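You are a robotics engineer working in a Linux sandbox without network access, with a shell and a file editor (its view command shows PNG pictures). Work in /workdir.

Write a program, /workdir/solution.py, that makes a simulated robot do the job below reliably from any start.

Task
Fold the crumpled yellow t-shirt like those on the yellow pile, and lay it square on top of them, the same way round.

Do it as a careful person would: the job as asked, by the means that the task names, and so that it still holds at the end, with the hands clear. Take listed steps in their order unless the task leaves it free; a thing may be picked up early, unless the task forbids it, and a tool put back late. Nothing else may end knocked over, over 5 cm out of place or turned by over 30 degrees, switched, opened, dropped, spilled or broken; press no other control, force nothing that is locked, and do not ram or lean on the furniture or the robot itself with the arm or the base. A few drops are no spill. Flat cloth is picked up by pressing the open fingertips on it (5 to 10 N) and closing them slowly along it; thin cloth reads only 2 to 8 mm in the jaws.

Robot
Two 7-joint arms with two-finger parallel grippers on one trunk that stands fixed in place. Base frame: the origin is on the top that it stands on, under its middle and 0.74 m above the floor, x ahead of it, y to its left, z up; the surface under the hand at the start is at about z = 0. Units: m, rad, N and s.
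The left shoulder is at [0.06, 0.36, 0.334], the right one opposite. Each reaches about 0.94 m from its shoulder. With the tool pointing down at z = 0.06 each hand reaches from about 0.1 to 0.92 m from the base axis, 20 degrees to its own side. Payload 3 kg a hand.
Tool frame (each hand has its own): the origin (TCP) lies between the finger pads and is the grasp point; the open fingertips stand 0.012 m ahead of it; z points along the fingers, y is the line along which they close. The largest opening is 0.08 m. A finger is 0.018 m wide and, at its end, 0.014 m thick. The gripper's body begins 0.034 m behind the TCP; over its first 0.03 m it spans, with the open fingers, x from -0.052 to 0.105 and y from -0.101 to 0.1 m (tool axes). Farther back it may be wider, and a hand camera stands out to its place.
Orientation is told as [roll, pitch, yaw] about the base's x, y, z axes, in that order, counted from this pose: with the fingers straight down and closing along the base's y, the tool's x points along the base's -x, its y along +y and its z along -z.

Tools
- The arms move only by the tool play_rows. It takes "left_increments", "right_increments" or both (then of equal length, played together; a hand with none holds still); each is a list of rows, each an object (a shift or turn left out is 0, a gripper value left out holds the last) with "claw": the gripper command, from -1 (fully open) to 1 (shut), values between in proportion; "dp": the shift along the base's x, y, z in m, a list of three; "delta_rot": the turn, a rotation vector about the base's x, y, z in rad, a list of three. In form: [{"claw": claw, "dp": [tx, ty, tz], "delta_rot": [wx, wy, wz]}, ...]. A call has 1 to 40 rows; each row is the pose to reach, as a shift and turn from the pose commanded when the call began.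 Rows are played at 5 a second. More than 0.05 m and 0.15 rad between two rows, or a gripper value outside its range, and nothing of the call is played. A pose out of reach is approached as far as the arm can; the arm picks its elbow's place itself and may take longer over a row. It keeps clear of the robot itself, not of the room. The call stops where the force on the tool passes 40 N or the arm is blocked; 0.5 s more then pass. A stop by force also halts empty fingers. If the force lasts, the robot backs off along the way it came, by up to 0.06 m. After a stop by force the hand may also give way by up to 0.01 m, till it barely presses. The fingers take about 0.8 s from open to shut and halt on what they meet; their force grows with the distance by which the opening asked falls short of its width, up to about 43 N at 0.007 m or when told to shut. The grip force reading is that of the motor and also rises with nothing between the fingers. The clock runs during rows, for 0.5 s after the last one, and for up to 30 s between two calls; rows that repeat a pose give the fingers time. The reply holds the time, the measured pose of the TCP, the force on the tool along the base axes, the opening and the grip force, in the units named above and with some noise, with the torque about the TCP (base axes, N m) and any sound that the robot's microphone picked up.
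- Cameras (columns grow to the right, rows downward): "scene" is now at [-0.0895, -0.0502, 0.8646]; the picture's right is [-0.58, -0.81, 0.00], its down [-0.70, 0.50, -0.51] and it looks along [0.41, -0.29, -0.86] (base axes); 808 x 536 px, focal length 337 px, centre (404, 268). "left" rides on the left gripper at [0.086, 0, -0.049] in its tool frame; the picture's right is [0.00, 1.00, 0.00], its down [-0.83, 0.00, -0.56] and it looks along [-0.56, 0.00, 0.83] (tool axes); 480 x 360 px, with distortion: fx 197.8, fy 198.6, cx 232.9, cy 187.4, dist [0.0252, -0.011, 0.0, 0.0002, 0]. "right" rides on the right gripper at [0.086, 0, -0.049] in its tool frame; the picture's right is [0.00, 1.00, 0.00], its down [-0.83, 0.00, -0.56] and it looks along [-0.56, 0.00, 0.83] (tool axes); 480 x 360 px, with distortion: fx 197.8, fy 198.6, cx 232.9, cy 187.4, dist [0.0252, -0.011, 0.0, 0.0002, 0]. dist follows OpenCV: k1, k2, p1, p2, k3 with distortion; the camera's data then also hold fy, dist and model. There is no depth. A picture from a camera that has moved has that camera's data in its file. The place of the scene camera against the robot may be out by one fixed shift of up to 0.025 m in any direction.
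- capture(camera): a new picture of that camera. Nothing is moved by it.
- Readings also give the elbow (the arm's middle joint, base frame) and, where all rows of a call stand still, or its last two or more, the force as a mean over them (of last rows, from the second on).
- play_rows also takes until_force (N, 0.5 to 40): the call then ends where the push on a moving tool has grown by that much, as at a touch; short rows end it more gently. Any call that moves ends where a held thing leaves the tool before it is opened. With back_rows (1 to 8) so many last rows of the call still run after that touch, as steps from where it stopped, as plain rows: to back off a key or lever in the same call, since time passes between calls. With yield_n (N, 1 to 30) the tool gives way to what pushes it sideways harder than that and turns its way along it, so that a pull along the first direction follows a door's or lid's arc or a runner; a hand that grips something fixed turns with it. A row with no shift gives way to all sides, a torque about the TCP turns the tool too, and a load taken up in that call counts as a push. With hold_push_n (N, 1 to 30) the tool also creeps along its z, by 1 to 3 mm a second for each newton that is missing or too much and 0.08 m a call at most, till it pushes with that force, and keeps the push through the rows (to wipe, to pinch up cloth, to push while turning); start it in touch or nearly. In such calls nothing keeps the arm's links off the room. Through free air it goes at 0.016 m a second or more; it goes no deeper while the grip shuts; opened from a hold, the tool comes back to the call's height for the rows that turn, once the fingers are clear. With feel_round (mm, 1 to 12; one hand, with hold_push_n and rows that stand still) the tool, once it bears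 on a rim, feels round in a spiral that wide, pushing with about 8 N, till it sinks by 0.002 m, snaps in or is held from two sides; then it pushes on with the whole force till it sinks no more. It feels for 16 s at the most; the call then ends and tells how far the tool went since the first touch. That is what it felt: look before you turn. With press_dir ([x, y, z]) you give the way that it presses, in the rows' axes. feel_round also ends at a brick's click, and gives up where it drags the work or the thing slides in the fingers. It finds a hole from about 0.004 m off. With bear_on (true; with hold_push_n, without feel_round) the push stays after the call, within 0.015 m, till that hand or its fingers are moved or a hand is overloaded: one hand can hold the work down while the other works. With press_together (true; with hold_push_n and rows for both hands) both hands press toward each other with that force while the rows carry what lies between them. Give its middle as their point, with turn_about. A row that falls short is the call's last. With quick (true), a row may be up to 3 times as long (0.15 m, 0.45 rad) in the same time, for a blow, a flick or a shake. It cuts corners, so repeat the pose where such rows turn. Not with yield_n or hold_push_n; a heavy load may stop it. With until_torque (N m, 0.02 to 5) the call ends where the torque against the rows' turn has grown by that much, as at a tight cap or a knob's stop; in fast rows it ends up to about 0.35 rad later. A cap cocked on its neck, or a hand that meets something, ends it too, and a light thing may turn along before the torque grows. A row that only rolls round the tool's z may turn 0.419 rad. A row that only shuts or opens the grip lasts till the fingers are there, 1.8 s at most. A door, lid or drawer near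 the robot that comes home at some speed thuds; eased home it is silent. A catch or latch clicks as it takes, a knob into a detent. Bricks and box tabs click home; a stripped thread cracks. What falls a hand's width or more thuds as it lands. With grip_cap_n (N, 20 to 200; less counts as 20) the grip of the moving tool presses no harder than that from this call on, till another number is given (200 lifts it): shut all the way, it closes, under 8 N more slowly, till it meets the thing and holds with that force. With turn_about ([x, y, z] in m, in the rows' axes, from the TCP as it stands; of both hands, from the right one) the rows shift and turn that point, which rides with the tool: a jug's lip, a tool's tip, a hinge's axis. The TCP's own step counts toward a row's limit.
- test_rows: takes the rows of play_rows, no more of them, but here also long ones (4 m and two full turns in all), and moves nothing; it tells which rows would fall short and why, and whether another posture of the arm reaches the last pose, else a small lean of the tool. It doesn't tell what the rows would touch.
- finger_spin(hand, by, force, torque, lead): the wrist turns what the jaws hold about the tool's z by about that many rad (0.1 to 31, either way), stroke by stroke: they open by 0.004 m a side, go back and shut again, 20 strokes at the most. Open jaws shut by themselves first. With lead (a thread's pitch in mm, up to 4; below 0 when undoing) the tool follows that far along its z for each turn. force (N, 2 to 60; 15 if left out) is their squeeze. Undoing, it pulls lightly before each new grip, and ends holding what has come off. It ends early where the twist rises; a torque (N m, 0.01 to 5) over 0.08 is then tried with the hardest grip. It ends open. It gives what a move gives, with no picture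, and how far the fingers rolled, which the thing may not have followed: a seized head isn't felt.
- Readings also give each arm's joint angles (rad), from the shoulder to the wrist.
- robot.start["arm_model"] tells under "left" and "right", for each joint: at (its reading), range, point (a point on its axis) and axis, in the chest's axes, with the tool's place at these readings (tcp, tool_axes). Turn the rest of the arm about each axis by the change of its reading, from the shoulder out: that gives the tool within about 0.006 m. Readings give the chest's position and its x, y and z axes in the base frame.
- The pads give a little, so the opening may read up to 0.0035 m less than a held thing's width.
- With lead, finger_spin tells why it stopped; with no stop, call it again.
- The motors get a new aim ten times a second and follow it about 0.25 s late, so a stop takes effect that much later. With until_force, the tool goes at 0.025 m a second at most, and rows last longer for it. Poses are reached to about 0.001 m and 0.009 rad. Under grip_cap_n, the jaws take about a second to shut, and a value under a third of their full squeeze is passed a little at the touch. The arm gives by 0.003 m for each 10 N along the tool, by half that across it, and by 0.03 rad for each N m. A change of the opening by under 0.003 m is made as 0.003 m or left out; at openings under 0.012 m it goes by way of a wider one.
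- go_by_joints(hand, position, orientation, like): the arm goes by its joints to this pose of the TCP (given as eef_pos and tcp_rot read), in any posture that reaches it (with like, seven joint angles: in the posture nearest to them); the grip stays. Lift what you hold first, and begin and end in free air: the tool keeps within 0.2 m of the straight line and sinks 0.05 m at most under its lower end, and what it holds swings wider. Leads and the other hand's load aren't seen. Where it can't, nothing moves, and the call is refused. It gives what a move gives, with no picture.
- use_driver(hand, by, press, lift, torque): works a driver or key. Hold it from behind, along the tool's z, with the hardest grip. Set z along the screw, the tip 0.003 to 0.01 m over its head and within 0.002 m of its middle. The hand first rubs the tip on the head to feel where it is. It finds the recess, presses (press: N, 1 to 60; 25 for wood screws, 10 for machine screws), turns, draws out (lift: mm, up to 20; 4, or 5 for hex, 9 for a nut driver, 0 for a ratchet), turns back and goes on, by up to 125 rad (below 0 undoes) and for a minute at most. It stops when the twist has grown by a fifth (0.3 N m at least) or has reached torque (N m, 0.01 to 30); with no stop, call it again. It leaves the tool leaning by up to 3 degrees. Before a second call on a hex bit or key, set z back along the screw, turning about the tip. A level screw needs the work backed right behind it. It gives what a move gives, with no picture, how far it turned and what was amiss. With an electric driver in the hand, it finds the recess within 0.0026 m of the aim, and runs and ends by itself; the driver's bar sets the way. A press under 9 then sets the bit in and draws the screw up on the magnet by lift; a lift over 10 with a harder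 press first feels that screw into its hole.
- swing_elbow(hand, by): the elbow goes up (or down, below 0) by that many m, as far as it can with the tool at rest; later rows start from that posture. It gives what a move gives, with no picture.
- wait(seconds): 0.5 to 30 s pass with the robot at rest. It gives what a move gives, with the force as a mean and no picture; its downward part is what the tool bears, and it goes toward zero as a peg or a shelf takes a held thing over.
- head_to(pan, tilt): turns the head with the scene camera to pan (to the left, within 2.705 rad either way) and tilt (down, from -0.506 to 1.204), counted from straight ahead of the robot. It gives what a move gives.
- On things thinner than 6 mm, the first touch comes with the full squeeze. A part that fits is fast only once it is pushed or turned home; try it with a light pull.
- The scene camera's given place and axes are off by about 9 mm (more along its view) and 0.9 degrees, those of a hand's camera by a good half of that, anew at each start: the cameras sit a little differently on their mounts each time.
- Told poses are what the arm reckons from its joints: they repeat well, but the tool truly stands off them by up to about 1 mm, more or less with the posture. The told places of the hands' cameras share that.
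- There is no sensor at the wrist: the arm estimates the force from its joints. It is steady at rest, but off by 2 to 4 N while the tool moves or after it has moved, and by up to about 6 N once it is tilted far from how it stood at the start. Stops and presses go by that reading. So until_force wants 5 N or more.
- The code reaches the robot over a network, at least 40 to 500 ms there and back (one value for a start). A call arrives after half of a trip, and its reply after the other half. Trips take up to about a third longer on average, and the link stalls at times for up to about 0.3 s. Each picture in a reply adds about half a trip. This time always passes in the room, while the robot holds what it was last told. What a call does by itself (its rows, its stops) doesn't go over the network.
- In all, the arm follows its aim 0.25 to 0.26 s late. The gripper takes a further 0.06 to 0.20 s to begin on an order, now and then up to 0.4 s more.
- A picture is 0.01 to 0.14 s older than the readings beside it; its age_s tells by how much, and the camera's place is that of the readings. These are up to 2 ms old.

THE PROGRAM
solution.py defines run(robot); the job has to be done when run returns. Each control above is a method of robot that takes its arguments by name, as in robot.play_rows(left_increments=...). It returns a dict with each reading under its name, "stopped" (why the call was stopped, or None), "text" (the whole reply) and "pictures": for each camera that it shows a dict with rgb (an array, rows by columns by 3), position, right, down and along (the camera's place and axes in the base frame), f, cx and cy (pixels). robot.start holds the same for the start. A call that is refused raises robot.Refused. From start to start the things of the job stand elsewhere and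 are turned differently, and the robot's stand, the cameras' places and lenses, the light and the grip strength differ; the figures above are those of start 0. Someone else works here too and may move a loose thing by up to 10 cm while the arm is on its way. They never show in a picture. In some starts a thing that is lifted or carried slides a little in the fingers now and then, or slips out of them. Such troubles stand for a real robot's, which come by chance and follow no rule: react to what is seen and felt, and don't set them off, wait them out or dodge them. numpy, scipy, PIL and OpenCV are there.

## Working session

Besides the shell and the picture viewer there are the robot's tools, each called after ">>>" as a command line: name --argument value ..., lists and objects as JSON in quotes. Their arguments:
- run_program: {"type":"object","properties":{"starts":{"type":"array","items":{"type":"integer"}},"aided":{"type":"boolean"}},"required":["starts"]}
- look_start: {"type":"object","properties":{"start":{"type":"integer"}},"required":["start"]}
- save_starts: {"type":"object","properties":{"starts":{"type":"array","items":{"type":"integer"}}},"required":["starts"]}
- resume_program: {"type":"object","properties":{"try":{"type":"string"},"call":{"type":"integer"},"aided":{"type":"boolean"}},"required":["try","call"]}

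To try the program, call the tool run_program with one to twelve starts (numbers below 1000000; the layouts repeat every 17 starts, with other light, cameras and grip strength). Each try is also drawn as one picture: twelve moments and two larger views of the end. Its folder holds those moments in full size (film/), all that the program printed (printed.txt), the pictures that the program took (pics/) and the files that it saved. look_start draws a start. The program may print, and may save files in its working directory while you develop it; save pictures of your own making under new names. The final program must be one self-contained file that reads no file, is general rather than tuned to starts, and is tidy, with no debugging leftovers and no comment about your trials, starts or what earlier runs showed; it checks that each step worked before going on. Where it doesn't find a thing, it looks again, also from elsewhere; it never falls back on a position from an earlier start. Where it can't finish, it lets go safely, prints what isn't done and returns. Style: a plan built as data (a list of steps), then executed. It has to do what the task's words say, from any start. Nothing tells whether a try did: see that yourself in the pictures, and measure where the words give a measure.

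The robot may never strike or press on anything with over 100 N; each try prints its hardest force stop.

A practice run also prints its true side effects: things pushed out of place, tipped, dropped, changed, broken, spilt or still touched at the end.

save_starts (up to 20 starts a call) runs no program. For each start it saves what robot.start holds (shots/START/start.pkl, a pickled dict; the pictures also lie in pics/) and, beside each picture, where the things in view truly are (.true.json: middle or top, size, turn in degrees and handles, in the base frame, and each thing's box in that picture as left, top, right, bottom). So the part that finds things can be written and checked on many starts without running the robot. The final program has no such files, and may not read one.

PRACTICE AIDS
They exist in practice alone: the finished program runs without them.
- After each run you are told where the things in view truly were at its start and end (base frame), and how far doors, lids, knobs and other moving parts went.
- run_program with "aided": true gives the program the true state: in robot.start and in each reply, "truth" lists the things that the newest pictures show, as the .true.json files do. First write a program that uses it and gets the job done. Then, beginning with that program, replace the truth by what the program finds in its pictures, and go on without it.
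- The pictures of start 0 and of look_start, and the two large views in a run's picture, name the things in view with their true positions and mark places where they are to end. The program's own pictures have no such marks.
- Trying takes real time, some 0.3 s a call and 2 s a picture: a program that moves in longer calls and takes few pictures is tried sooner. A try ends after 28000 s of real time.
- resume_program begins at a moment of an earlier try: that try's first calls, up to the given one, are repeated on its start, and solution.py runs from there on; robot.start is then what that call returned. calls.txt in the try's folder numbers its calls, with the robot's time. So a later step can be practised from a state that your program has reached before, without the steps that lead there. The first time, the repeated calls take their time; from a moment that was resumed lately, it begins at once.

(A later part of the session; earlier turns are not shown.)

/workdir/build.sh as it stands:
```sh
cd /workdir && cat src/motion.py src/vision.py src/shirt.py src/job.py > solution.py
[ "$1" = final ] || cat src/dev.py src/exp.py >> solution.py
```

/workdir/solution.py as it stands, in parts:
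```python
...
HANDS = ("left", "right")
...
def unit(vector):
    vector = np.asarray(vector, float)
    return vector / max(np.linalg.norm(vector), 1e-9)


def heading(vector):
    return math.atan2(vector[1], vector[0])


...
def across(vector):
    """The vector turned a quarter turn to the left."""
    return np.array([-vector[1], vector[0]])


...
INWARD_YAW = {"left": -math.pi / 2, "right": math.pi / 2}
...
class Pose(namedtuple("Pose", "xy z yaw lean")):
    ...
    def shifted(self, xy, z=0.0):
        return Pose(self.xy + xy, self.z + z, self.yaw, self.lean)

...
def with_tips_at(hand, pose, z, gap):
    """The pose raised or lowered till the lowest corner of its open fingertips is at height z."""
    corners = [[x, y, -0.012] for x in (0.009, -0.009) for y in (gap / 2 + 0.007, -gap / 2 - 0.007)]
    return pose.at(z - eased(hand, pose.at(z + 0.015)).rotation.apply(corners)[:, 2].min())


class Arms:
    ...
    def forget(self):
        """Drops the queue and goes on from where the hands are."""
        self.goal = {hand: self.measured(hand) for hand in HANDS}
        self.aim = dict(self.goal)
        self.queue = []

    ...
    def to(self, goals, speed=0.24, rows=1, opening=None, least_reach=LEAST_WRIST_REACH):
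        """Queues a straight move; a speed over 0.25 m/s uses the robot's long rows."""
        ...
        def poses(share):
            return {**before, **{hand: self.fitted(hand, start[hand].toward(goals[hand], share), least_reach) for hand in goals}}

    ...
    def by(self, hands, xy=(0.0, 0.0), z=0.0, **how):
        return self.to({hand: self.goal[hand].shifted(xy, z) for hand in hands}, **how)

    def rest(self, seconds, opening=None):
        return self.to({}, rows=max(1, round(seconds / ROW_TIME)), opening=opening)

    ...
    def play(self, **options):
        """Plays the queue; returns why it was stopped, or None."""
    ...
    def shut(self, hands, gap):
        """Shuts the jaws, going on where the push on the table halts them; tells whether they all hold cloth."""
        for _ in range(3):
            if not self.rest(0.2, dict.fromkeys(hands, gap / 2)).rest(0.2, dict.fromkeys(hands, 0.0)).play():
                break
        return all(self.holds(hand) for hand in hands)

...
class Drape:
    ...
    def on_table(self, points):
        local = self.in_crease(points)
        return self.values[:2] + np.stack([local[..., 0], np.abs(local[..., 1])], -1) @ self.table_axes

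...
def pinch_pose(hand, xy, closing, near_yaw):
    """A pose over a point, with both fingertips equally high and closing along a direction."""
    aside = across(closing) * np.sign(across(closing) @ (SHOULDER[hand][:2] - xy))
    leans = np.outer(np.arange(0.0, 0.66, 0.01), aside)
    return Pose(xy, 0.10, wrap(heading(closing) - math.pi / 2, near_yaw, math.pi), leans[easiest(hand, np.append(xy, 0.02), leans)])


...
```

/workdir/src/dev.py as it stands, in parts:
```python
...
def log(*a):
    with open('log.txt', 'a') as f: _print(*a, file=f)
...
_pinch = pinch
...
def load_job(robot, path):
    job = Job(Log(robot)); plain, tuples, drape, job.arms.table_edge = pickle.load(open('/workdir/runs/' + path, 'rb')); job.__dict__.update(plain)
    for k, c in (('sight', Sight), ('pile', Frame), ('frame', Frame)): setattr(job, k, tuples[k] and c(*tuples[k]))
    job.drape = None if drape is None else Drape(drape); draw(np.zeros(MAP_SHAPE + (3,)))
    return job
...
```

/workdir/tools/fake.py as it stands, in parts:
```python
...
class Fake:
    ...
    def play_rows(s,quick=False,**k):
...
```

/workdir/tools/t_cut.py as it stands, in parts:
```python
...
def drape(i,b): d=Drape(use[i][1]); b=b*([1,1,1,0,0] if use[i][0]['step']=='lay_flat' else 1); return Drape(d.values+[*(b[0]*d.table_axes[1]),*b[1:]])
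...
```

```bash
cd /workdir && for d in runs/083_*; do echo "== $d"; awk '/^== /{step=$2} /^#/{line=$0; if ($0 ~ /force|block/) {print step": "$0; getline a; print a; getline b; getline c; if (c ~ /^      [lr] /) print c}}' $d/log.txt | cut -c1-200; done
```

```text
== runs/083_start102
lay_flat: #55 play_rows  real 468 clock 112.9 stopped in row 2 (right hand): the force on the tool passed its limit at 40 N (the readings are from after the stop); the commanded pose is now the measur
      l [0.3949, -0.0087, 0.0148] [-0.002, 0.004, -2.297] F[1.3, -0.4, 2.1] w0.0035 g30.9
      r [0.2145, -0.2095, 0.0173] [0.01, 0.473, 0.843] F[1.1, -0.1, 5.8] w0.0024 g31.0
fold_first_side: #73 play_rows  real 680 clock 156.8 stopped in row 1 (left hand): the force on the tool passed its limit at 40 N (the readings are from after the stop); the commanded pose is now the 
      l [0.3184, 0.2051, 0.015] [0.003, 0.073, -1.492] F[1.0, 1.3, 9.2] w0.0205 g1.1
      r [0.349, -0.1731, 0.015] [0.0, -0.004, 1.658] F[-0.3, 1.7, 3.6] w0.02 g0.7
shift_strip: #92 play_rows  real 879 clock 205.5 stopped in row 3 (left hand): the force on the tool changed by as much as was asked; the commanded pose now lies on the row's line, as far along as the
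      l [0.2345, 0.1214, 0.0157] [0.002, 0.087, -0.023] F[2.4, -0.6, 1.6] w0.0799 g0.0
shift_strip: #93 play_rows  real 887 clock 207.2 stopped in row 3 (right hand): the force on the tool changed by as much as was asked; the commanded pose now lies on the row's line, as far along as th
      r [0.2279, -0.1274, 0.0196] [-0.003, 0.185, -0.026] F[0.9, 0.2, 4.1] w0.0794 g0.1
slide_to_edge: #109 play_rows  real 1009 clock 247.7 stopped in row 3 (left hand): the force on the tool changed by as much as was asked; the commanded pose now lies on the row's line, as far along as
      l [0.2886, 0.0481, 0.0243] [-0.002, -0.002, -1.576] F[1.2, 0.4, 4.3] w0.0799 g0.0
== runs/083_start47
lay_flat: #50 play_rows  real 481 clock 110.0 stopped in row 1 (right hand): the force on the tool passed its limit at 40 N (the readings are from after the stop); the commanded pose is now the measur
      l [0.4578, 0.0047, 0.015] [-0.007, -0.004, -2.283] F[0.6, -0.8, 1.1] w0.0205 g0.4
      r [0.2788, -0.1977, 0.0161] [0.014, 0.206, 0.86] F[-1.2, 0.0, 6.0] w0.0193 g0.0
fold_first_side: #69 play_rows  real 728 clock 164.8 stopped in row 1 (right hand): the force on the tool passed its limit at 40 N (the readings are from after the stop); the commanded pose is now the
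      l [0.3661, 0.2009, 0.0155] [0.002, -0.003, -1.503] F[0.6, -0.4, 1.4] w0.0202 g0.0
      r [0.3924, -0.1779, 0.0153] [-0.002, -0.002, 1.637] F[-0.7, 2.0, 1.6] w0.0184 g0.1
slide_to_edge: #98 play_rows  real 1061 clock 256.8 stopped in row 3 (left hand): the force on the tool changed by as much as was asked; the commanded pose now lies on the row's line, as far along as 
      l [0.2821, 0.0521, 0.0245] [0.003, 0.002, -1.611] F[-1.0, -0.4, 3.0] w0.0796 g0.0
take_off_pile: #133 play_rows  real 1420 clock 344.8 stopped in row 4 (left hand): the force on the tool changed by as much as was asked; the commanded pose now lies on the row's line, as far along as
      l [0.3333, 0.353, 0.0675] [-0.103, 0.529, -1.573] F[-0.3, -1.6, 3.8] w0.0499 g0.1
lay_flat: #250 play_rows  real 2532 clock 655.6 stopped in row 1 (left hand): the force on the tool passed its limit at 40 N (the readings are from after the stop); the commanded pose is now the measu
      l [0.2744, 0.1878, 0.0159] [-0.012, 0.187, -0.92] F[-0.1, -1.2, 2.6] w0.02 g0.0
      r [0.44, -0.0271, 0.0154] [0.007, -0.005, 2.222] F[-0.9, -0.7, 0.4] w0.02 g0.2
fold_first_side: #258 play_rows  real 2601 clock 678.5 stopped in row 7 (right hand): the force on the tool passed its limit at 40 N (the readings are from after the stop); the commanded pose is now t
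      l [0.4074, 0.1255, 0.0156] [0.004, -0.002, -1.477] F[1.2, 1.5, 1.7] w0.0368 g0.5
      r [0.4413, -0.2391, 0.0156] [0.0, 0.0, 1.665] F[-1.5, -1.1, 1.4] w0.0403 g0.2
fold_first_side: #268 play_rows  real 2661 clock 702.7 stopped in row 7 (left hand): the force on the tool passed its limit at 40 N (the readings are from after the stop); the commanded pose is now th
      l [0.3797, 0.1976, 0.0153] [-0.003, -0.005, -1.555] F[0.3, 0.6, 4.3] w0.0398 g0.0
      r [0.386, -0.185, 0.0156] [0.002, -0.002, 1.588] F[0.2, 1.7, 1.8] w0.0396 g0.0
slide_to_edge: #297 play_rows  real 2902 clock 788.9 stopped in row 3 (left hand): the force on the tool changed by as much as was asked; the commanded pose now lies on the row's line, as far along as
      l [0.2728, 0.0497, 0.0245] [-0.002, 0.002, -1.621] F[1.0, 0.9, 3.1] w0.0798 g0.1
== runs/083_start48
lay_flat: #51 play_rows  real 469 clock 109.6 stopped in row 2 (right hand): the force on the tool passed its limit at 40 N (the readings are from after the stop); the commanded pose is now the measur
      l [0.449, 0.0085, 0.0151] [0.002, 0.003, -2.253] F[-1.5, 0.4, 0.9] w0.0037 g5.9
      r [0.2776, -0.1993, 0.016] [0.007, 0.213, 0.885] F[-0.5, -0.5, 9.3] w0.0037 g6.7
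slide_to_edge: #98 play_rows  real 963 clock 235.7 stopped in row 3 (left hand): the force on the tool changed by as much as was asked; the commanded pose now lies on the row's line, as far along as t
      l [0.2713, 0.0422, 0.0238] [-0.002, -0.003, -1.569] F[-0.9, 1.7, 3.0] w0.0797 g0.1
take_off_pile: #133 play_rows  real 1230 clock 313.0 stopped in row 4 (left hand): the force on the tool changed by as much as was asked; the commanded pose now lies on the row's line, as far along as
      l [0.3353, 0.4526, 0.0665] [-0.087, -0.241, -1.538] F[-1.4, 0.5, 3.1] w0.0499 g0.1
lay_flat: #182 play_rows  real 1683 clock 426.1 stopped in row 7 (right hand): the force on the tool passed its limit at 40 N (the readings are from after the stop); the commanded pose is now the meas
      l [0.4438, 0.0045, 0.0152] [0.002, 0.002, -2.276] F[-2.2, -0.6, 2.0] w0.04 g0.1
      r [0.2679, -0.1987, 0.0171] [0.01, 0.257, 0.862] F[-0.3, -2.3, 2.0] w0.0403 g0.1
fold_first_side: #192 play_rows  real 1803 clock 460.1 stopped in row 2 (right hand): the force on the tool passed its limit at 40 N (the readings are from after the stop); the commanded pose is now t
      l [0.4126, 0.1237, 0.0169] [0.007, 0.0, -1.466] F[-0.7, 1.1, 3.0] w0.0047 g22.1
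      r [0.4516, -0.2323, 0.0158] [-0.002, -0.002, 1.681] F[1.2, -1.3, 1.6] w0.0037 g6.9
slide_to_edge: #231 play_rows  real 2200 clock 566.9 stopped in row 3 (left hand): the force on the tool changed by as much as was asked; the commanded pose now lies on the row's line, as far along as
      l [0.2735, 0.0354, 0.0234] [0.005, 0.002, -1.555] F[-1.5, 1.6, 4.1] w0.08 g0.1
== runs/083_start52
lay_flat: #50 play_rows  real 424 clock 100.9 stopped in row 1 (right hand): the force on the tool passed its limit at 40 N (the readings are from after the stop); the commanded pose is now the measur
      l [0.4416, 0.0046, 0.015] [-0.004, 0.0, -2.253] F[0.4, -0.2, 0.7] w0.02 g0.0
      r [0.2698, -0.2021, 0.016] [0.014, 0.26, 0.892] F[-2.3, 0.3, 11.4] w0.0219 g1.5
fold_first_side: #60 play_rows  real 575 clock 134.1 stopped in row 2 (right hand): the force on the tool passed its limit at 40 N (the readings are from after the stop); the commanded pose is now the
      l [0.4183, 0.1294, 0.0155] [0.002, 0.002, -1.52] F[-0.1, 0.9, 0.4] w0.0039 g13.6
      r [0.4368, -0.244, 0.0147] [0.0, 0.0, 1.615] F[-2.6, 0.5, 7.4] w0.0027 g24.7
fold_first_side: #69 play_rows  real 662 clock 154.9 stopped in row 7 (right hand): the force on the tool passed its limit at 40 N (the readings are from after the stop); the commanded pose is now the
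      l [0.3666, 0.2054, 0.0154] [0.003, -0.004, -1.496] F[0.8, -0.1, 0.7] w0.0404 g0.1
      r [0.3951, -0.1731, 0.0152] [0.002, 0.0, 1.644] F[-2.8, 0.2, 2.9] w0.0304 g0.1
slide_to_edge: #99 play_rows  real 950 clock 231.0 stopped in row 3 (left hand): the force on the tool changed by as much as was asked; the commanded pose now lies on the row's line, as far along as t
      l [0.2883, 0.0498, 0.0242] [0.004, 0.002, -1.576] F[0.5, -0.6, 1.7] w0.0799 g0.0
== runs/083_start54
lay_flat: #51 play_rows  real 512 clock 117.0 stopped in row 7 (right hand): the force on the tool passed its limit at 40 N (the readings are from after the stop); the commanded pose is now the measur
      l [0.4475, -0.0102, 0.0153] [-0.002, 0.002, -2.297] F[-0.2, -1.1, 2.3] w0.0397 g0.0
      r [0.2686, -0.2107, 0.017] [0.01, 0.283, 0.855] F[-0.5, 0.4, 2.4] w0.0403 g0.0
fold_first_side: #60 play_rows  real 644 clock 145.2 stopped in row 1 (right hand): the force on the tool passed its limit at 40 N (the readings are from after the stop); the commanded pose is now the
      l [0.4315, 0.1254, 0.0156] [0.002, 0.0, -1.531] F[-0.3, 1.2, 3.9] w0.0198 g0.3
      r [0.4444, -0.2447, 0.0145] [0.003, -0.002, 1.611] F[1.0, 0.7, 6.1] w0.0201 g0.0
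fold_first_side: #69 play_rows  real 758 clock 171.9 stopped in row 7 (right hand): the force on the tool passed its limit at 40 N (the readings are from after the stop); the commanded pose is now the
      l [0.3718, 0.2061, 0.0156] [0.0, 0.003, -1.496] F[-0.8, -0.8, 4.1] w0.0397 g0.1
      r [0.399, -0.173, 0.0152] [0.0, -0.002, 1.641] F[0.5, 0.3, 1.7] w0.0403 g0.2
fold_first_side: #80 play_rows  real 876 clock 205.6 stopped in row 1 (right hand): the force on the tool passed its limit at 40 N (the readings are from after the stop); the commanded pose is now the
      l [0.4128, 0.1542, 0.0155] [0.0, -0.003, -1.651] F[-1.2, 0.9, 2.3] w0.0198 g0.1
      r [0.3824, -0.213, 0.0146] [0.0, 0.002, 1.489] F[1.0, 0.6, 6.1] w0.0198 g0.0
fold_first_side: #90 play_rows  real 958 clock 232.7 stopped in row 7 (left hand): the force on the tool passed its limit at 40 N (the readings are from after the stop); the commanded pose is now the 
      l [0.34, 0.1916, 0.0157] [0.0, 0.005, -1.475] F[-1.5, -0.2, 3.7] w0.0406 g0.1
      r [0.374, -0.1725, 0.0148] [0.003, 0.0, 1.665] F[-0.5, 0.0, 3.3] w0.0397 g0.1
fold_first_side: #101 play_rows  real 1049 clock 261.4 stopped in row 1 (left hand): the force on the tool passed its limit at 40 N (the readings are from after the stop); the commanded pose is now th
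      l [0.3447, 0.1901, 0.0155] [0.004, 0.004, -1.48] F[-0.6, -0.1, 2.3] w0.0201 g0.0
      r [0.3793, -0.1754, 0.015] [0.005, 0.002, 1.663] F[-0.5, 0.6, 1.4] w0.0198 g0.1
lay_flat: #161 play_rows  real 1687 clock 429.8 stopped in row 7 (left hand): the force on the tool passed its limit at 40 N (the readings are from after the stop); the commanded pose is now the measu
      l [0.2644, 0.2118, 0.0166] [-0.009, 0.3, -0.878] F[-1.8, 0.1, 4.4] w0.04 g0.0
      r [0.4366, 0.0048, 0.0147] [0.009, 0.001, 2.267] F[-2.2, 0.2, 2.0] w0.031 g0.0
slide_to_edge: #198 play_rows  real 2210 clock 569.3 stopped in row 3 (left hand): the force on the tool changed by as much as was asked; the commanded pose now lies on the row's line, as far along as
      l [0.2826, 0.0533, 0.0243] [0.002, 0.002, -1.592] F[-1.8, 0.0, 4.5] w0.08 g0.0
== runs/083_start70
lay_flat: #53 play_rows  real 502 clock 116.6 stopped in row 2 (right hand): the force on the tool passed its limit at 40 N (the readings are from after the stop); the commanded pose is now the measur
      l [0.4556, -0.0068, 0.0149] [-0.005, 0.004, -2.316] F[-0.1, -0.7, 0.9] w0.0036 g11.0
      r [0.2723, -0.2035, 0.0163] [0.002, 0.248, 0.826] F[0.5, 0.6, 5.9] w0.0038 g12.4
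fold_first_side: #70 play_rows  real 756 clock 170.0 stopped in row 7 (right hand): the force on the tool passed its limit at 40 N (the readings are from after the stop); the commanded pose is now the
      l [0.3708, 0.205, 0.0152] [0.001, 0.0, -1.505] F[-0.7, 1.6, 1.4] w0.0397 g0.2
      r [0.3967, -0.1743, 0.0149] [-0.002, 0.002, 1.641] F[2.3, -0.2, 2.6] w0.0403 g0.1
slide_to_edge: #99 play_rows  real 1053 clock 256.2 stopped in row 3 (left hand): the force on the tool changed by as much as was asked; the commanded pose now lies on the row's line, as far along as 
      l [0.2888, 0.0402, 0.0233] [0.003, -0.002, -1.639] F[-1.8, 1.0, 3.7] w0.08 g0.0
```

```bash
cd /workdir && for d in runs/*; do if [ -f $d/solution.py ]; then n=$(grep -c "hold_push_n" $d/solution.py); [ $n -gt 0 ] && echo -n "$(basename $d):$n "; fi; done; echo; ls old old/*| head -80; grep -rn "hold_push_n" old tools src 2>/dev/null | cut -c1-220 | head -30
```

```text
003_start4:1 004_start4:1 
old/exp_hem2.py
old/exp_hemshots.py
old/exp_lay.py

old:
exp_hem2.py
exp_hemshots.py
exp_lay.py
src_037
src_044
src_045
src_046
src_exp
src_final1

old/src_037:
dev.py
exp.py
job.py
motion.py
shirt.py
vision.py

old/src_044:
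dev.py
exp.py
job.py
motion.py
shirt.py
vision.py

old/src_045:
dev.py
exp.py
job.py
motion.py
shirt.py
vision.py

old/src_046:
dev.py
exp.py
job.py
motion.py
shirt.py
vision.py

old/src_exp:
dev.py
exp.py
exp_two.py
lib.py
lib_old.py
motion.py
shirt.py
vision.py

old/src_final1:
dev.py
exp.py
job.py
motion.py
shirt.py
vision.py
```

```bash
cd /workdir && sed -n '/== lay_flat/,/== fold_first_side/p' runs/083_start52/log.txt | grep -v "^        q" | cut -c1-230 | head -40;  sed -n '/== fold_first_side/,/== fold_second_side/p' runs/083_start70/log.txt | grep -v "^        q" | cut -c1-230 | head -80
```

```text
== lay_flat after call 45 clock 94.1
#47 play_rows  real 410 clock 97.4 
      l [0.4408, 0.005, 0.1001] [0.0, 0.0, -2.253] F[0.0, 0.0, -1.2] w0.0397 g0.1
      r [0.2708, -0.2033, 0.1] [0.078, 0.321, 0.902] F[-1.5, 0.5, 0.3] w0.0399 g0.1
#48 capture scene real 412 clock None 
#49 play_rows  real 418 clock 100.0 
      l [0.4418, 0.0048, 0.0145] [-0.004, 0.0, -2.253] F[-1.9, 1.4, 7.4] w0.04 g0.8
      r [0.2701, -0.2028, 0.0161] [0.009, 0.262, 0.888] F[-0.3, -0.8, 6.3] w0.0399 g0.2
#50 play_rows  real 424 clock 100.9 stopped in row 1 (right hand): the force on the tool passed its limit at 40 N (the readings are from after the stop); the commanded pose is now the measured one
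      l [0.4416, 0.0046, 0.015] [-0.004, 0.0, -2.253] F[0.4, -0.2, 0.7] w0.02 g0.0
      r [0.2698, -0.2021, 0.016] [0.014, 0.26, 0.892] F[-2.3, 0.3, 11.4] w0.0219 g1.5
      ['stops so far: 1, the hardest at 40 N', 'stopped in row 1 (right hand): the force on the tool passed its limit at 40 N (the readings are from after the stop); the commanded pose is now the measured one']
#51 play_rows  real 454 clock 107.1 
      l [0.4414, 0.0048, 0.0149] [-0.005, 0.0, -2.253] F[-0.1, 0.2, 1.3] w0.0034 g11.8
      r [0.2706, -0.202, 0.0161] [0.01, 0.257, 0.89] F[-0.4, 2.3, 7.1] w0.0035 g11.1
      ['stops so far: 1, the hardest at 40 N']
#52 play_rows  real 475 clock 110.5 
      l [0.5135, 0.1006, 0.4393] [-0.085, -0.276, -2.308] F[1.5, 0.6, -1.5] w0.0034 g11.8
      r [0.3261, -0.1023, 0.4394] [0.168, 0.056, 0.824] F[-0.1, -0.2, 1.7] w0.0033 g10.6
      ['stops so far: 1, the hardest at 40 N']
#53 play_rows  real 510 clock 117.1 
      l [0.4742, -0.2104, 0.0237] [0.29, -0.513, 3.14] F[0.2, 0.7, -1.3] w0.0034 g11.4
      r [0.1994, -0.2309, 0.0245] [0.232, 0.695, 0.148] F[0.3, 1.2, 3.3] w0.003 g9.5
      ['stops so far: 1, the hardest at 40 N']
#54 play_rows  real 522 clock 120.9 
      l [0.399, 0.3004, 0.2593] [0.003, -0.01, -1.566] F[-0.2, 0.3, -0.8] w0.0404 g0.1
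      r [0.3998, -0.3008, 0.2608] [-0.007, 0.0, 1.573] F[1.4, 0.7, 0.8] w0.04 g0.1
      ['stops so far: 1, the hardest at 40 N']
#55 go_by_joints  real 524 clock 122.3 
      l [0.4002, 0.2999, 0.2598] [0.0, -0.002, -1.571] F[-1.0, 0.2, -2.1] w0.0404 g0.1
      r [0.4002, -0.3014, 0.2599] [-0.007, 0.004, 1.566] F[-0.2, 0.8, 1.2] w0.04 g0.0
      ['stops so far: 1, the hardest at 40 N']
#56 capture scene real 525 clock None 
  > e0.0074
== fold_first_side after call 55 clock 122.3
== fold_first_side after call 57 clock 140.6
#59 play_rows  real 628 clock 142.4 
      l [0.4242, 0.1304, 0.0994] [0.002, 0.002, -1.515] F[-0.2, -0.4, 0.1] w0.0401 g0.1
      r [0.4456, -0.2429, 0.0998] [0.003, 0.0, 1.625] F[1.2, -0.8, -1.4] w0.0401 g0.1
      ['stops so far: 1, the hardest at 40 N']
#60 capture scene real 629 clock None 
#61 play_rows  real 635 clock 144.8 
      l [0.4245, 0.1298, 0.0151] [0.007, -0.003, -1.513] F[-1.5, 1.6, 8.4] w0.0401 g0.1
      r [0.446, -0.243, 0.0142] [0.004, 0.0, 1.627] F[-0.6, -1.4, 7.6] w0.0403 g0.7
      ['stops so far: 1, the hardest at 40 N']
#62 play_rows  real 678 clock 152.2 
      l [0.4255, 0.1296, 0.0152] [0.003, -0.003, -1.515] F[-0.8, -0.5, 6.4] w0.0038 g13.3
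      r [0.4463, -0.2426, 0.015] [-0.003, -0.002, 1.63] F[1.9, -0.5, 3.0] w0.0034 g8.7
      ['stops so far: 1, the hardest at 40 N']
#63 play_rows  real 694 clock 154.7 
      l [0.4215, 0.1942, 0.3796] [0.0, -0.002, -1.571] F[-1.1, -1.9, -1.7] w0.0038 g12.7
      r [0.4212, -0.1938, 0.3791] [0.0, 0.0, 1.572] F[1.9, 0.4, -2.4] w0.0034 g8.4
      ['stops so far: 1, the hardest at 40 N']
#64 play_rows  real 732 clock 160.6 
      l [0.2067, 0.1939, 0.0254] [-0.33, 0.292, -1.621] F[0.3, -0.2, -0.1] w0.0036 g12.4
      r [0.2066, -0.1932, 0.025] [0.332, 0.297, 1.619] F[1.8, 0.5, -1.2] w0.0034 g9.2
      ['stops so far: 1, the hardest at 40 N']
#65 play_rows  real 742 clock 162.9 
      l [0.3991, 0.3002, 0.2598] [-0.007, -0.009, -1.569] F[-0.3, 0.4, 0.1] w0.0397 g0.0
      r [0.3995, -0.301, 0.2595] [0.007, -0.004, 1.576] F[0.6, 0.5, -0.8] w0.0403 g0.0
      ['stops so far: 1, the hardest at 40 N']
#66 go_by_joints  real 743 clock 164.5 
      l [0.3998, 0.3001, 0.2601] [0.0, -0.002, -1.569] F[-0.2, -0.1, 0.3] w0.0397 g0.0
      r [0.3999, -0.3011, 0.2594] [0.002, 0.002, 1.574] F[-0.9, -1.1, 0.3] w0.0403 g0.1
      ['stops so far: 1, the hardest at 40 N']
#67 capture scene real 744 clock None 
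  > e0.0017
#68 play_rows  real 747 clock 167.1 
      l [0.3695, 0.2055, 0.0999] [0.003, 0.005, -1.501] F[-1.0, 1.2, -1.3] w0.0397 g0.1
      r [0.3964, -0.1745, 0.0993] [0.0, 0.007, 1.639] F[-0.2, -1.4, 0.2] w0.0403 g0.0
      ['stops so far: 1, the hardest at 40 N']
#69 capture scene real 748 clock None 
#70 play_rows  real 756 clock 170.0 stopped in row 7 (right hand): the force on the tool passed its limit at 40 N (the readings are from after the stop); the commanded pose is now the measured one
      l [0.3708, 0.205, 0.0152] [0.001, 0.0, -1.505] F[-0.7, 1.6, 1.4] w0.0397 g0.2
      r [0.3967, -0.1743, 0.0149] [-0.002, 0.002, 1.641] F[2.3, -0.2, 2.6] w0.0403 g0.1
      ['stops so far: 2, the hardest at 40 N', 'stopped in row 7 (right hand): the force on the tool passed its limit at 40 N (the readings are from after the stop); the commanded pose is now the measured one']
#71 play_rows  real 784 clock 176.5 
      l [0.3711, 0.2045, 0.015] [0.003, 0.001, -1.506] F[-0.8, 1.6, 2.6] w0.0038 g10.6
      r [0.3971, -0.1735, 0.015] [-0.002, 0.0, 1.641] F[2.2, 0.6, 3.7] w0.0034 g31.1
      ['stops so far: 2, the hardest at 40 N']
#72 play_rows  real 798 clock 179.0 
      l [0.4216, 0.197, 0.3794] [0.003, 0.0, -1.569] F[-0.2, -0.6, -2.0] w0.0036 g10.0
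      r [0.4218, -0.1968, 0.3787] [0.002, -0.005, 1.572] F[0.3, 0.7, -0.4] w0.0034 g30.1
      ['stops so far: 2, the hardest at 40 N']
#73 play_rows  real 829 clock 185.0 
      l [0.2068, 0.1969, 0.0249] [-0.344, 0.291, -1.623] F[1.4, -1.6, 0.0] w0.0036 g10.1
      r [0.207, -0.1967, 0.0249] [0.353, 0.293, 1.625] F[-0.1, 3.0, 0.1] w0.0034 g30.5
      ['stops so far: 2, the hardest at 40 N']
#74 play_rows  real 838 clock 187.7 
      l [0.3995, 0.3001, 0.2592] [0.004, -0.002, -1.572] F[-0.6, -0.4, -0.9] w0.0405 g0.1
      r [0.3997, -0.3001, 0.2589] [0.005, -0.005, 1.569] F[-0.4, 0.4, -1.5] w0.0403 g0.1
      ['stops so far: 2, the hardest at 40 N']
#75 go_by_joints  real 839 clock 188.9 
      l [0.3993, 0.3001, 0.2602] [-0.004, 0.0, -1.573] F[-1.5, 0.4, -1.5] w0.0405 g0.0
      r [0.3999, -0.3001, 0.2593] [0.002, -0.004, 1.569] F[-0.4, -0.1, -0.5] w0.0403 g0.2
      ['stops so far: 2, the hardest at 40 N']
#76 go_by_joints  real 840 clock 190.6 
      l [0.3994, 0.3001, 0.2604] [-0.004, 0.0, -1.573] F[-1.5, 0.5, -1.6] w0.0405 g0.0
      r [0.4002, -0.3, 0.2596] [0.003, -0.004, 1.569] F[1.2, 0.3, 1.1] w0.0403 g0.0
      ['stops so far: 2, the hardest at 40 N']
#77 capture scene real 841 clock None 
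  > e0.0019
  > [-0.003 -0.    -0.    -0.007] bow 0.002 oh 0.018
== fold_second_side after call 76 clock 190.6
```

```bash
cd /workdir && grep -n -B12 -A12 "hold_push_n" runs/004_start4/solution.py | cut -c1-200 | head -70; cut -c1-260 runs/004_start4/printed.txt | head -60; ls runs/083_start70/*.pkl; cat tools/lg.sh
```

```text
34-    print(os.getcwd(), os.listdir('.'))
35-    b=Bot(robot)
36-    print(robot.start['truth'])
37-    b.note('head',robot.head_to(pan=0,tilt=1.1))
38-    print(b.last['text'])
39-    b.move(left=([0.42,0.36,0.3],ori(0,0.5),-1),right=([0.30,-0.05,0.25],ori(0,0.5),-1))
40-    print(b.last['text'])
41-    b.cap('scene'); b.cap('left'); b.cap('right')
42-    print(b.last['text'])
43-    b.move(right=([0.267,-0.13,0.08],ori(0),-1))
44-    b.move(right=([0.267,-0.13,0.0],ori(0),-1),until_force=6)
45-    print(b.last['text'])
46:    res=b.note('pinch',robot.play_rows(right_increments=[dict(claw=c) for c in np.linspace(-1,1,10)]+[dict(claw=1)]*2,hold_push_n=7))
47-    print(b.last['text'])
48-    b.move(right=([0.35,-0.1,0.35],ori(0),1))
49-    b.cap('scene')
50-    b.move(right=([0.45,-0.05,0.65],ori(0),1),left=([0.45,0.42,0.3],ori(0,0,-1.0),-1))
51-    b.cap('scene'); b.cap('left'); b.cap('right')
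/workdir/runs/004_start4 ['.link', 'solution.py', 'printed.txt', 'pics']
[{'name': 'yellow t-shirt', 'centre': [0.218, -0.042, 0.026], 'corners': [[0.334, -0.028, 0.005], [0.241, 0.055, 0.031], [0.089, -0.001, 0.007], [0.233, -0.156, 0.008]], 'top_z': 0.073, 'own_corners': [[0.199, -0.044, 0.001], [0.254, -0.082, 0.001], [0.289, -0
1 head real 1.3 clock 1.2 stop None []
     left [0.5126, 0.1477, 0.357] [0.0, 0.0, 0.0] [-0.2, -0.3, 0.0] 0.0799 0.1
     right [0.5533, -0.3921, 0.3091] [0.0, 0.0, 0.0] [0.0, 0.1, 0.2] 0.0799 0.0
    T {'name': 'yellow t-shirt', 'centre': [0.218, -0.042, 0.026], 'corners': [[0.334, -0.028, 0.005], [0.241, 0.055, 0.031], [0.089, -0.001, 0.007], [0.233, -0.156, 0.008]], 'top_z': 0.073, 'own_corners': [[0.199, -0.044, 0.001], [0.254, -0.082, 0.001], [0.28
    T {'name': 'folded yellow t-shirt', 'centre': [0.305, 0.355, 0.031], 'size': [0.189, 0.229, 0.021], 'yaw': 91.0, 'tilt': 0, 'foot_top_z': [0.021, 0.042]}
clock: 1.2
left_eef_pos: [0.5126, 0.1477, 0.357]
left_tcp_rot: [0.0, 0.0, 0.0]
left_ft_force: [-0.2, -0.3, 0.0]
left_moment: [0.03, 0.0, 0.01]
left_width: 0.0799
left_gripper_force: 0.1
left_joint angles: [0.326, -0.161, 0.108, 2.189, 0.019, 1.114, 0.424]
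left_elbow: [0.086, 0.3421, 0.659]
right_eef_pos: [0.5533, -0.3921, 0.3091]
right_tcp_rot: [0.0, 0.0, 0.0]
right_ft_force: [0.0, 0.1, 0.2]
right_moment: [-0.01, 0.0, 0.0]
right_width: 0.0799
right_gripper_force: 0.0
right_joint angles: [-0.082, -0.133, 0.016, 2.285, 0.003, 0.99, -0.068]
right_elbow: [0.0999, -0.3619, 0.6579]
chest position: [0.0, 0.0, 0.3339]
chest axes: [[1.0, 0.0, 0.0], [0.0, 1.0, 0.0], [0.0, 0.0, 1.0]]
head pan, tilt: [-0.002, 1.101]
2 move real 3.7 clock 4.0 stop None []
     left [0.4194, 0.3603, 0.2997] [-0.002, 0.501, 0.0] [0.8, -3.2, -0.4] 0.0799 0.0
     right [0.2993, -0.0495, 0.2496] [0.0, 0.501, 0.002] [2.7, -1.5, -1.4] 0.0799 0.0
    T {'name': 'yellow t-shirt', 'centre': [0.218, -0.042, 0.026], 'corners': [[0.334, -0.028, 0.005], [0.241, 0.055, 0.031], [0.089, -0.001, 0.007], [0.233, -0.156, 0.008]], 'top_z': 0.073, 'own_corners': [[0.199, -0.044, 0.001], [0.254, -0.082, 0.001], [0.28
    T {'name': 'folded yellow t-shirt', 'centre': [0.305, 0.355, 0.031], 'size': [0.189, 0.229, 0.021], 'yaw': 91.0, 'tilt': 0, 'foot_top_z': [0.021, 0.042]}
    T {'name': 'folded yellow t-shirt', 'centre': [0.295, 0.351, 0.01], 'size': [0.189, 0.229, 0.021], 'yaw': 89.0, 'tilt': 0, 'foot_top_z': [-0.002, 0.022]}
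clock: 4.0
left_eef_pos: [0.4194, 0.3603, 0.2997]
left_tcp_rot: [-0.002, 0.501, 0.0]
left_ft_force: [0.8, -3.2, -0.4]
left_moment: [0.4, 0.03, -0.26]
left_width: 0.0799
left_gripper_force: 0.0
left_joint angles: [0.141, -0.216, -0.136, 2.353, -0.021, 1.504, 0.023]
left_elbow: [0.0729, 0.369, 0.66]
right_eef_pos: [0.2993, -0.0495, 0.2496]
right_tcp_rot: [0.0, 0.501, 0.002]
right_ft_force: [2.7, -1.5, -1.4]
right_moment: [-0.18, 0.15, 0.07]
right_width: 0.0799
right_gripper_force: 0.0
right_joint angles: [0.319, -0.155, 0.436, 2.431, 0.415, 1.269, 0.527]
right_elbow: [0.0721, -0.319, 0.6582]
left joints allow a turn about the tool's z of: [3.665, -2.094]
right joints allow a turn about the tool's z of: [1.571, -4.189]
chest position: [0.0, 0.0, 0.3339]
chest axes: [[1.0, 0.0, 0.0], [0.0, 1.0, 0.0], [0.0, 0.0, 1.0]]
head pan, tilt: [-0.002, 1.101]
3 cap scene real 4.7 ['stopped', 'text', 'taken', 'truth', 'pictures'] taken
4 cap left real 5.4 ['stopped', 'text', 'taken', 'truth', 'pictures'] taken
5 cap right real 6.1 ['stopped', 'text', 'taken', 'truth', 'pictures'] taken
clock: 4.0
left_eef_pos: [0.4194, 0.3603, 0.2997]
runs/083_start70/job_000_survey.pkl
runs/083_start70/job_005_find_pile.pkl
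runs/083_start70/job_011_make_room.pkl
runs/083_start70/job_011_take_off_pile.pkl
runs/083_start70/job_014_open_out.pkl
runs/083_start70/job_048_lay_flat.pkl
runs/083_start70/job_057_fold_first_side.pkl
runs/083_start70/job_076_fold_second_side.pkl
runs/083_start70/job_086_check_strip.pkl
runs/083_start70/job_086_fold_hem.pkl
runs/083_start70/job_086_shift_strip.pkl
runs/083_start70/job_095_check_bundle.pkl
runs/083_start70/job_095_slide_to_edge.pkl
runs/083_start70/job_101_fetch_pile.pkl
runs/083_start70/job_109_lay_on_pile.pkl
runs/083_start70/job_116_smooth_collar.pkl
runs/083_start70/job_120_check_pile.pkl
runs/083_start70/job_127_smooth_collar.pkl
runs/083_start70/job_131_check_pile.pkl
runs/083_start70/job_132_return_pile.pkl
runs/083_start70/job_138_clear_hands.pkl
runs/083_start70/mounts.pkl
grep -v " T \[" /workdir/runs/$1/log.txt | grep -v "  q[lr] " | grep -v "^#.*capture" | grep -v "\['stops so far[^']*'\]" | cut -c1-220
```

```bash
cd /workdir && cp solution.py old/solution_final1.py && cat src/exp.py && cat > src/exp.py <<'EOF'
VARIANT = 'held'
def pinch_held(job, poses, gap=0.04, tips_z=0.0005):
    arms = job.arms
    arms.to(poses, speed=0.6, opening=dict.fromkeys(poses, gap))
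    low = {hand: with_tips_at(hand, pose, tips_z, gap) for hand, pose in poses.items()}
    arms.to({hand: pose.shifted((0.0, 0.0), 0.025) for hand, pose in low.items()}).rest(0.2)
    arms.to({hand: pose.shifted((0.0, 0.0), 0.006) for hand, pose in low.items()}, speed=0.045).play()
    rows = [{'claw': 1 - gap / 0.04}] * 4 + [{'claw': 1 - gap / 0.08}, {'claw': 1.0}]
    arms.state = job.robot.play_rows(**{h + '_increments': rows for h in poses}, hold_push_n=7)
    log(arms.state['text'][-600:])
    arms.forget()
def pinch_slow(job, poses, gap=0.04, tips_z=0.0005):
    arms = job.arms
    arms.to(poses, speed=0.6, opening=dict.fromkeys(poses, gap))
    low = {hand: with_tips_at(hand, pose, tips_z, gap) for hand, pose in poses.items()}
    arms.to({hand: pose.shifted((0.0, 0.0), 0.025) for hand, pose in low.items()}).rest(0.2)
    arms.to({hand: pose.shifted((0.0, 0.0), 0.006) for hand, pose in low.items()}, speed=0.045)
    arms.to({hand: pose.shifted((0.0, 0.0), 0.0005) for hand, pose in low.items()}, speed=0.008).rest(0.2).play()
    arms.shut(list(poses), gap)
def run(robot):
    job = load_job(robot, '083_start70/job_057_fold_first_side.pkl'); arms = job.arms
    f = {'held': pinch_held, 'slow': pinch_slow, 'old': lambda j, p: _pinch(j, p, confirm=False)}[VARIANT]
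    for s in (0.11, 0.04, -0.04, -0.11):
        xy = job.drape.on_table(np.array([[0.41, s], [0.045, s]])); xy = xy[np.argsort(-xy[:, 1])]; along = unit(xy[0] - xy[1])
        log('== trial', VARIANT, s, xy.tolist())
        try: f(job, {hand: pinch_pose(hand, p, across(along), INWARD_YAW[hand] + heading(along) - math.pi / 2) for hand, p in zip(HANDS, xy)})
        except (Setback, robot.Refused) as e: log('  > trouble', e)
        arms.by(HANDS, z=0.025, speed=0.1).play()
        log('  > widths', [arms.state[h + '_width'] for h in HANDS])
        arms.by(HANDS, z=-0.015, speed=0.1).rest(0.2, dict.fromkeys(HANDS, 0.04)).by(HANDS, z=0.07).play()
EOF
sh build.sh
```

```text
PATIENCE = 9
```

>>> resume_program --try "083_start70" --call 57

```text
start 70: the program ran to its end; ended at 178 s after 16 calls; force stops 4, the hardest at 41 N; side effects: none; picture: runs/086_start70/film.png
truly, at the start (base frame, m): yellow t-shirt middle [0.286, 0.191, 0.026], its own corners (two of the hem, then the upper outer ends) [[0.269, 0.198, 0.001], [0.299, 0.139, 0.001], [0.318, 0.101, 0.005], [0.225, 0.268, 0.001]], the middle of its top edge [0.279, 0.076, 0.001], 24% lying open; folded yellow t-shirt middle [0.305, 0.605, 0.031], turned 91.0 degrees; folded yellow t-shirt middle [0.295, 0.601, 0.01], turned 89.0 degrees
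truly, at the end (base frame, m): yellow t-shirt middle [0.332, -0.085, 0.004], its own corners (two of the hem, then the upper outer ends) [[0.189, 0.137, 0.002], [0.454, 0.143, 0.008], [0.521, -0.2, -0.031], [0.143, -0.185, 0.001]], the middle of its top edge [0.334, -0.28, 0.002], 89% lying open
```

```bash
cd /workdir && sh tools/lg.sh 086_start70 | grep -v "^left\|^right\|^chest\|^head" | head -90; sed -i "s/^VARIANT = .*/VARIANT = 'slow'/" src/exp.py && sh build.sh
```

```text
== trial held 0.11 [[0.2202339531312289, 0.12105104787206689], [0.23389882835661874, -0.24369306953776132]]
#1 play_rows  real 3 clock 143.2 
      l [0.2206, 0.1214, 0.0198] [-0.005, 0.145, -1.529] F[-0.1, 0.0, 0.2] w0.0401 g0.2
      r [0.2341, -0.2435, 0.0212] [0.003, 0.651, 1.604] F[0.3, -1.0, -1.0] w0.0401 g0.1
#2 play_rows  real 9 clock 145.5 stopped in row 5 (right hand): the force on the tool passed its limit at 40 N (the readings are from after the stop); the commanded pose is now the measured one
      l [0.221, 0.1217, 0.0157] [0.0, 0.142, -1.531] F[0.5, 0.4, 3.3] w0.0178 g0.0
      r [0.2345, -0.247, 0.0174] [-0.009, 0.646, 1.599] F[-1.6, -0.7, 2.2] w0.0145 g3.3
      ['stops so far: 2, the hardest at 40 N', 'stopped in row 5 (right hand): the force on the tool passed its limit at 40 N (the readings are from after the stop); the commanded pose is now the measured one']
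h: 0.0145
stops so far: 2, the hardest at 40 N
stopped in row 5 (right hand): the force on the tool passed its limit at 40 N (the readings are from after the stop); the commanded pose is now the measured one
#3 play_rows  real 13 clock 147.2 
      l [0.2211, 0.1211, 0.0404] [-0.07, 0.143, -1.532] F[-0.9, -0.5, -2.0] w0.021 g0.0
      r [0.2344, -0.2472, 0.0413] [0.122, 0.64, 1.648] F[-0.8, -0.5, -0.4] w0.0185 g0.0
  > widths [0.021, 0.0185]
#4 play_rows  real 15 clock 149.1 
      l [0.2205, 0.1216, 0.0953] [-0.155, 0.141, -1.538] F[0.0, 0.1, -0.7] w0.0399 g0.0
      r [0.2345, -0.2478, 0.0964] [0.227, 0.634, 1.679] F[-0.3, 0.2, -2.1] w0.0395 g0.0
== trial held 0.04 [[0.2901848797577713, 0.12367170887419643], [0.30384975498316114, -0.24107240853563175]]
#5 play_rows  real 17 clock 151.4 
      l [0.2897, 0.1238, 0.0178] [0.0, -0.002, -1.533] F[-0.2, 0.9, -0.7] w0.0399 g0.1
      r [0.3033, -0.2418, 0.0199] [0.005, 0.352, 1.609] F[0.4, -0.9, -0.9] w0.0395 g0.1
#6 play_rows  real 26 clock 154.1 
      l [0.2907, 0.1234, 0.0147] [0.003, -0.005, -1.532] F[-1.1, 2.0, 14.5] w0.0034 g43.6
      r [0.3038, -0.2431, 0.0173] [0.0, 0.345, 1.613] F[0.9, -0.1, 0.0] w0.0029 g43.5
ight_tcp_rot: [0.0, 0.345, 1.613]
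stops so far: 2, the hardest at 40 N
#7 play_rows  real 29 clock 155.0 stopped in row 1 (right hand): the force on the tool passed its limit at 40 N (the readings are from after the stop); the commanded pose is now the measured one
      l [0.2911, 0.1236, 0.0153] [0.002, -0.005, -1.532] F[-1.6, 0.5, 0.0] w0.0034 g43.0
      r [0.3037, -0.2428, 0.0168] [0.005, 0.346, 1.613] F[-1.9, -0.2, 12.3] w0.0029 g43.3
      ['stops so far: 3, the hardest at 40 N', 'stopped in row 1 (right hand): the force on the tool passed its limit at 40 N (the readings are from after the stop); the commanded pose is now the measured one']
  > widths [0.0034, 0.0029]
#8 play_rows  real 33 clock 156.0 stopped in row 2 (right hand): the force on the tool passed its limit at 41 N (the readings are from after the stop); the commanded pose is now the measured one
      l [0.291, 0.1238, 0.0154] [0.002, -0.003, -1.532] F[0.2, -0.5, 1.7] w0.0401 g0.0
      r [0.3035, -0.2418, 0.017] [0.004, 0.342, 1.613] F[1.5, 1.4, 1.1] w0.0044 g2.4
      ['stops so far: 4, the hardest at 41 N', 'stopped in row 2 (right hand): the force on the tool passed its limit at 41 N (the readings are from after the stop); the commanded pose is now the measured one']
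== trial held -0.04 [[0.3701287959023911, 0.12666675001948735], [0.38379367112778096, -0.23807736739034083]]
#9 play_rows  real 38 clock 158.7 
      l [0.3704, 0.1265, 0.0174] [0.002, -0.005, -1.532] F[-2.4, 1.6, -0.7] w0.0403 g0.0
      r [0.3845, -0.2388, 0.0181] [0.0, 0.005, 1.606] F[1.0, -0.6, 0.3] w0.0399 g0.1
#10 play_rows  real 48 clock 161.8 
      l [0.3706, 0.1259, 0.0154] [-0.002, -0.005, -1.533] F[0.8, -1.1, 3.8] w0.0036 g33.7
      r [0.3846, -0.2381, 0.0147] [-0.005, -0.003, 1.611] F[1.4, -1.0, 6.3] w0.0038 g33.3

stops so far: 4, the hardest at 41 N
#11 play_rows  real 51 clock 162.8 
      l [0.3703, 0.1265, 0.0375] [-0.003, -0.005, -1.531] F[0.6, 1.5, -1.9] w0.0036 g33.9
      r [0.3837, -0.2389, 0.037] [-0.004, -0.003, 1.611] F[1.6, 0.2, -1.2] w0.0038 g33.5
  > widths [0.0036, 0.0038]
#12 play_rows  real 57 clock 165.0 
      l [0.37, 0.1262, 0.0927] [0.002, -0.004, -1.532] F[-1.1, 0.6, -3.0] w0.0405 g0.0
      r [0.3836, -0.2388, 0.0926] [-0.002, -0.004, 1.611] F[1.7, -1.3, -1.5] w0.0397 g0.1
== trial held -0.11 [[0.4400797225289335, 0.1292874110216169], [0.45374459775432335, -0.23545670638821128]]
#13 play_rows  real 61 clock 167.1 
      l [0.4393, 0.1293, 0.0161] [0.004, 0.007, -1.536] F[1.6, 0.9, 0.3] w0.0403 g0.1
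      r [0.4535, -0.2358, 0.0166] [0.007, 0.007, 1.611] F[0.4, 0.2, 1.0] w0.0397 g0.0
#14 play_rows  real 84 clock 174.6 
      l [0.4403, 0.1293, 0.015] [0.002, 0.003, -1.536] F[0.0, 0.7, 6.5] w0.0038 g12.5
      r [0.4538, -0.2363, 0.0147] [0.009, -0.002, 1.606] F[-0.6, -0.4, 6.0] w0.0029 g43.0
cp_rot: [0.009, -0.002, 1.606]
stops so far: 4, the hardest at 41 N
#15 play_rows  real 89 clock 175.7 
      l [0.4396, 0.1299, 0.0362] [0.0, 0.003, -1.536] F[-0.4, 0.2, -1.6] w0.0038 g11.5
      r [0.4533, -0.2362, 0.0371] [0.007, 0.0, 1.606] F[0.2, 0.3, -1.8] w0.0029 g42.8
  > widths [0.0038, 0.0029]
#16 play_rows  real 94 clock 177.6 
      l [0.4397, 0.1302, 0.0914] [0.002, 0.003, -1.536] F[0.0, 0.2, -2.2] w0.0397 g0.1
      r [0.4526, -0.2364, 0.0921] [0.003, 0.005, 1.606] F[2.0, 0.5, -1.5] w0.0399 g0.0
```

>>> resume_program --try "083_start70" --call 57

```text
start 70: the program ran to its end; ended at 195 s after 16 calls; force stops 1, the hardest at 40 N; side effects: none; picture: runs/087_start70/film.png
truly, at the start (base frame, m): yellow t-shirt middle [0.286, 0.191, 0.026], its own corners (two of the hem, then the upper outer ends) [[0.269, 0.198, 0.001], [0.299, 0.139, 0.001], [0.318, 0.101, 0.005], [0.225, 0.268, 0.001]], the middle of its top edge [0.279, 0.076, 0.001], 24% lying open; folded yellow t-shirt middle [0.305, 0.605, 0.031], turned 91.0 degrees; folded yellow t-shirt middle [0.295, 0.601, 0.01], turned 89.0 degrees
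truly, at the end (base frame, m): yellow t-shirt middle [0.326, -0.085, 0.005], its own corners (two of the hem, then the upper outer ends) [[0.189, 0.14, 0.002], [0.456, 0.136, 0.017], [0.523, -0.204, -0.026], [0.144, -0.185, 0.001]], the middle of its top edge [0.325, -0.279, 0.012], 87% lying open
```

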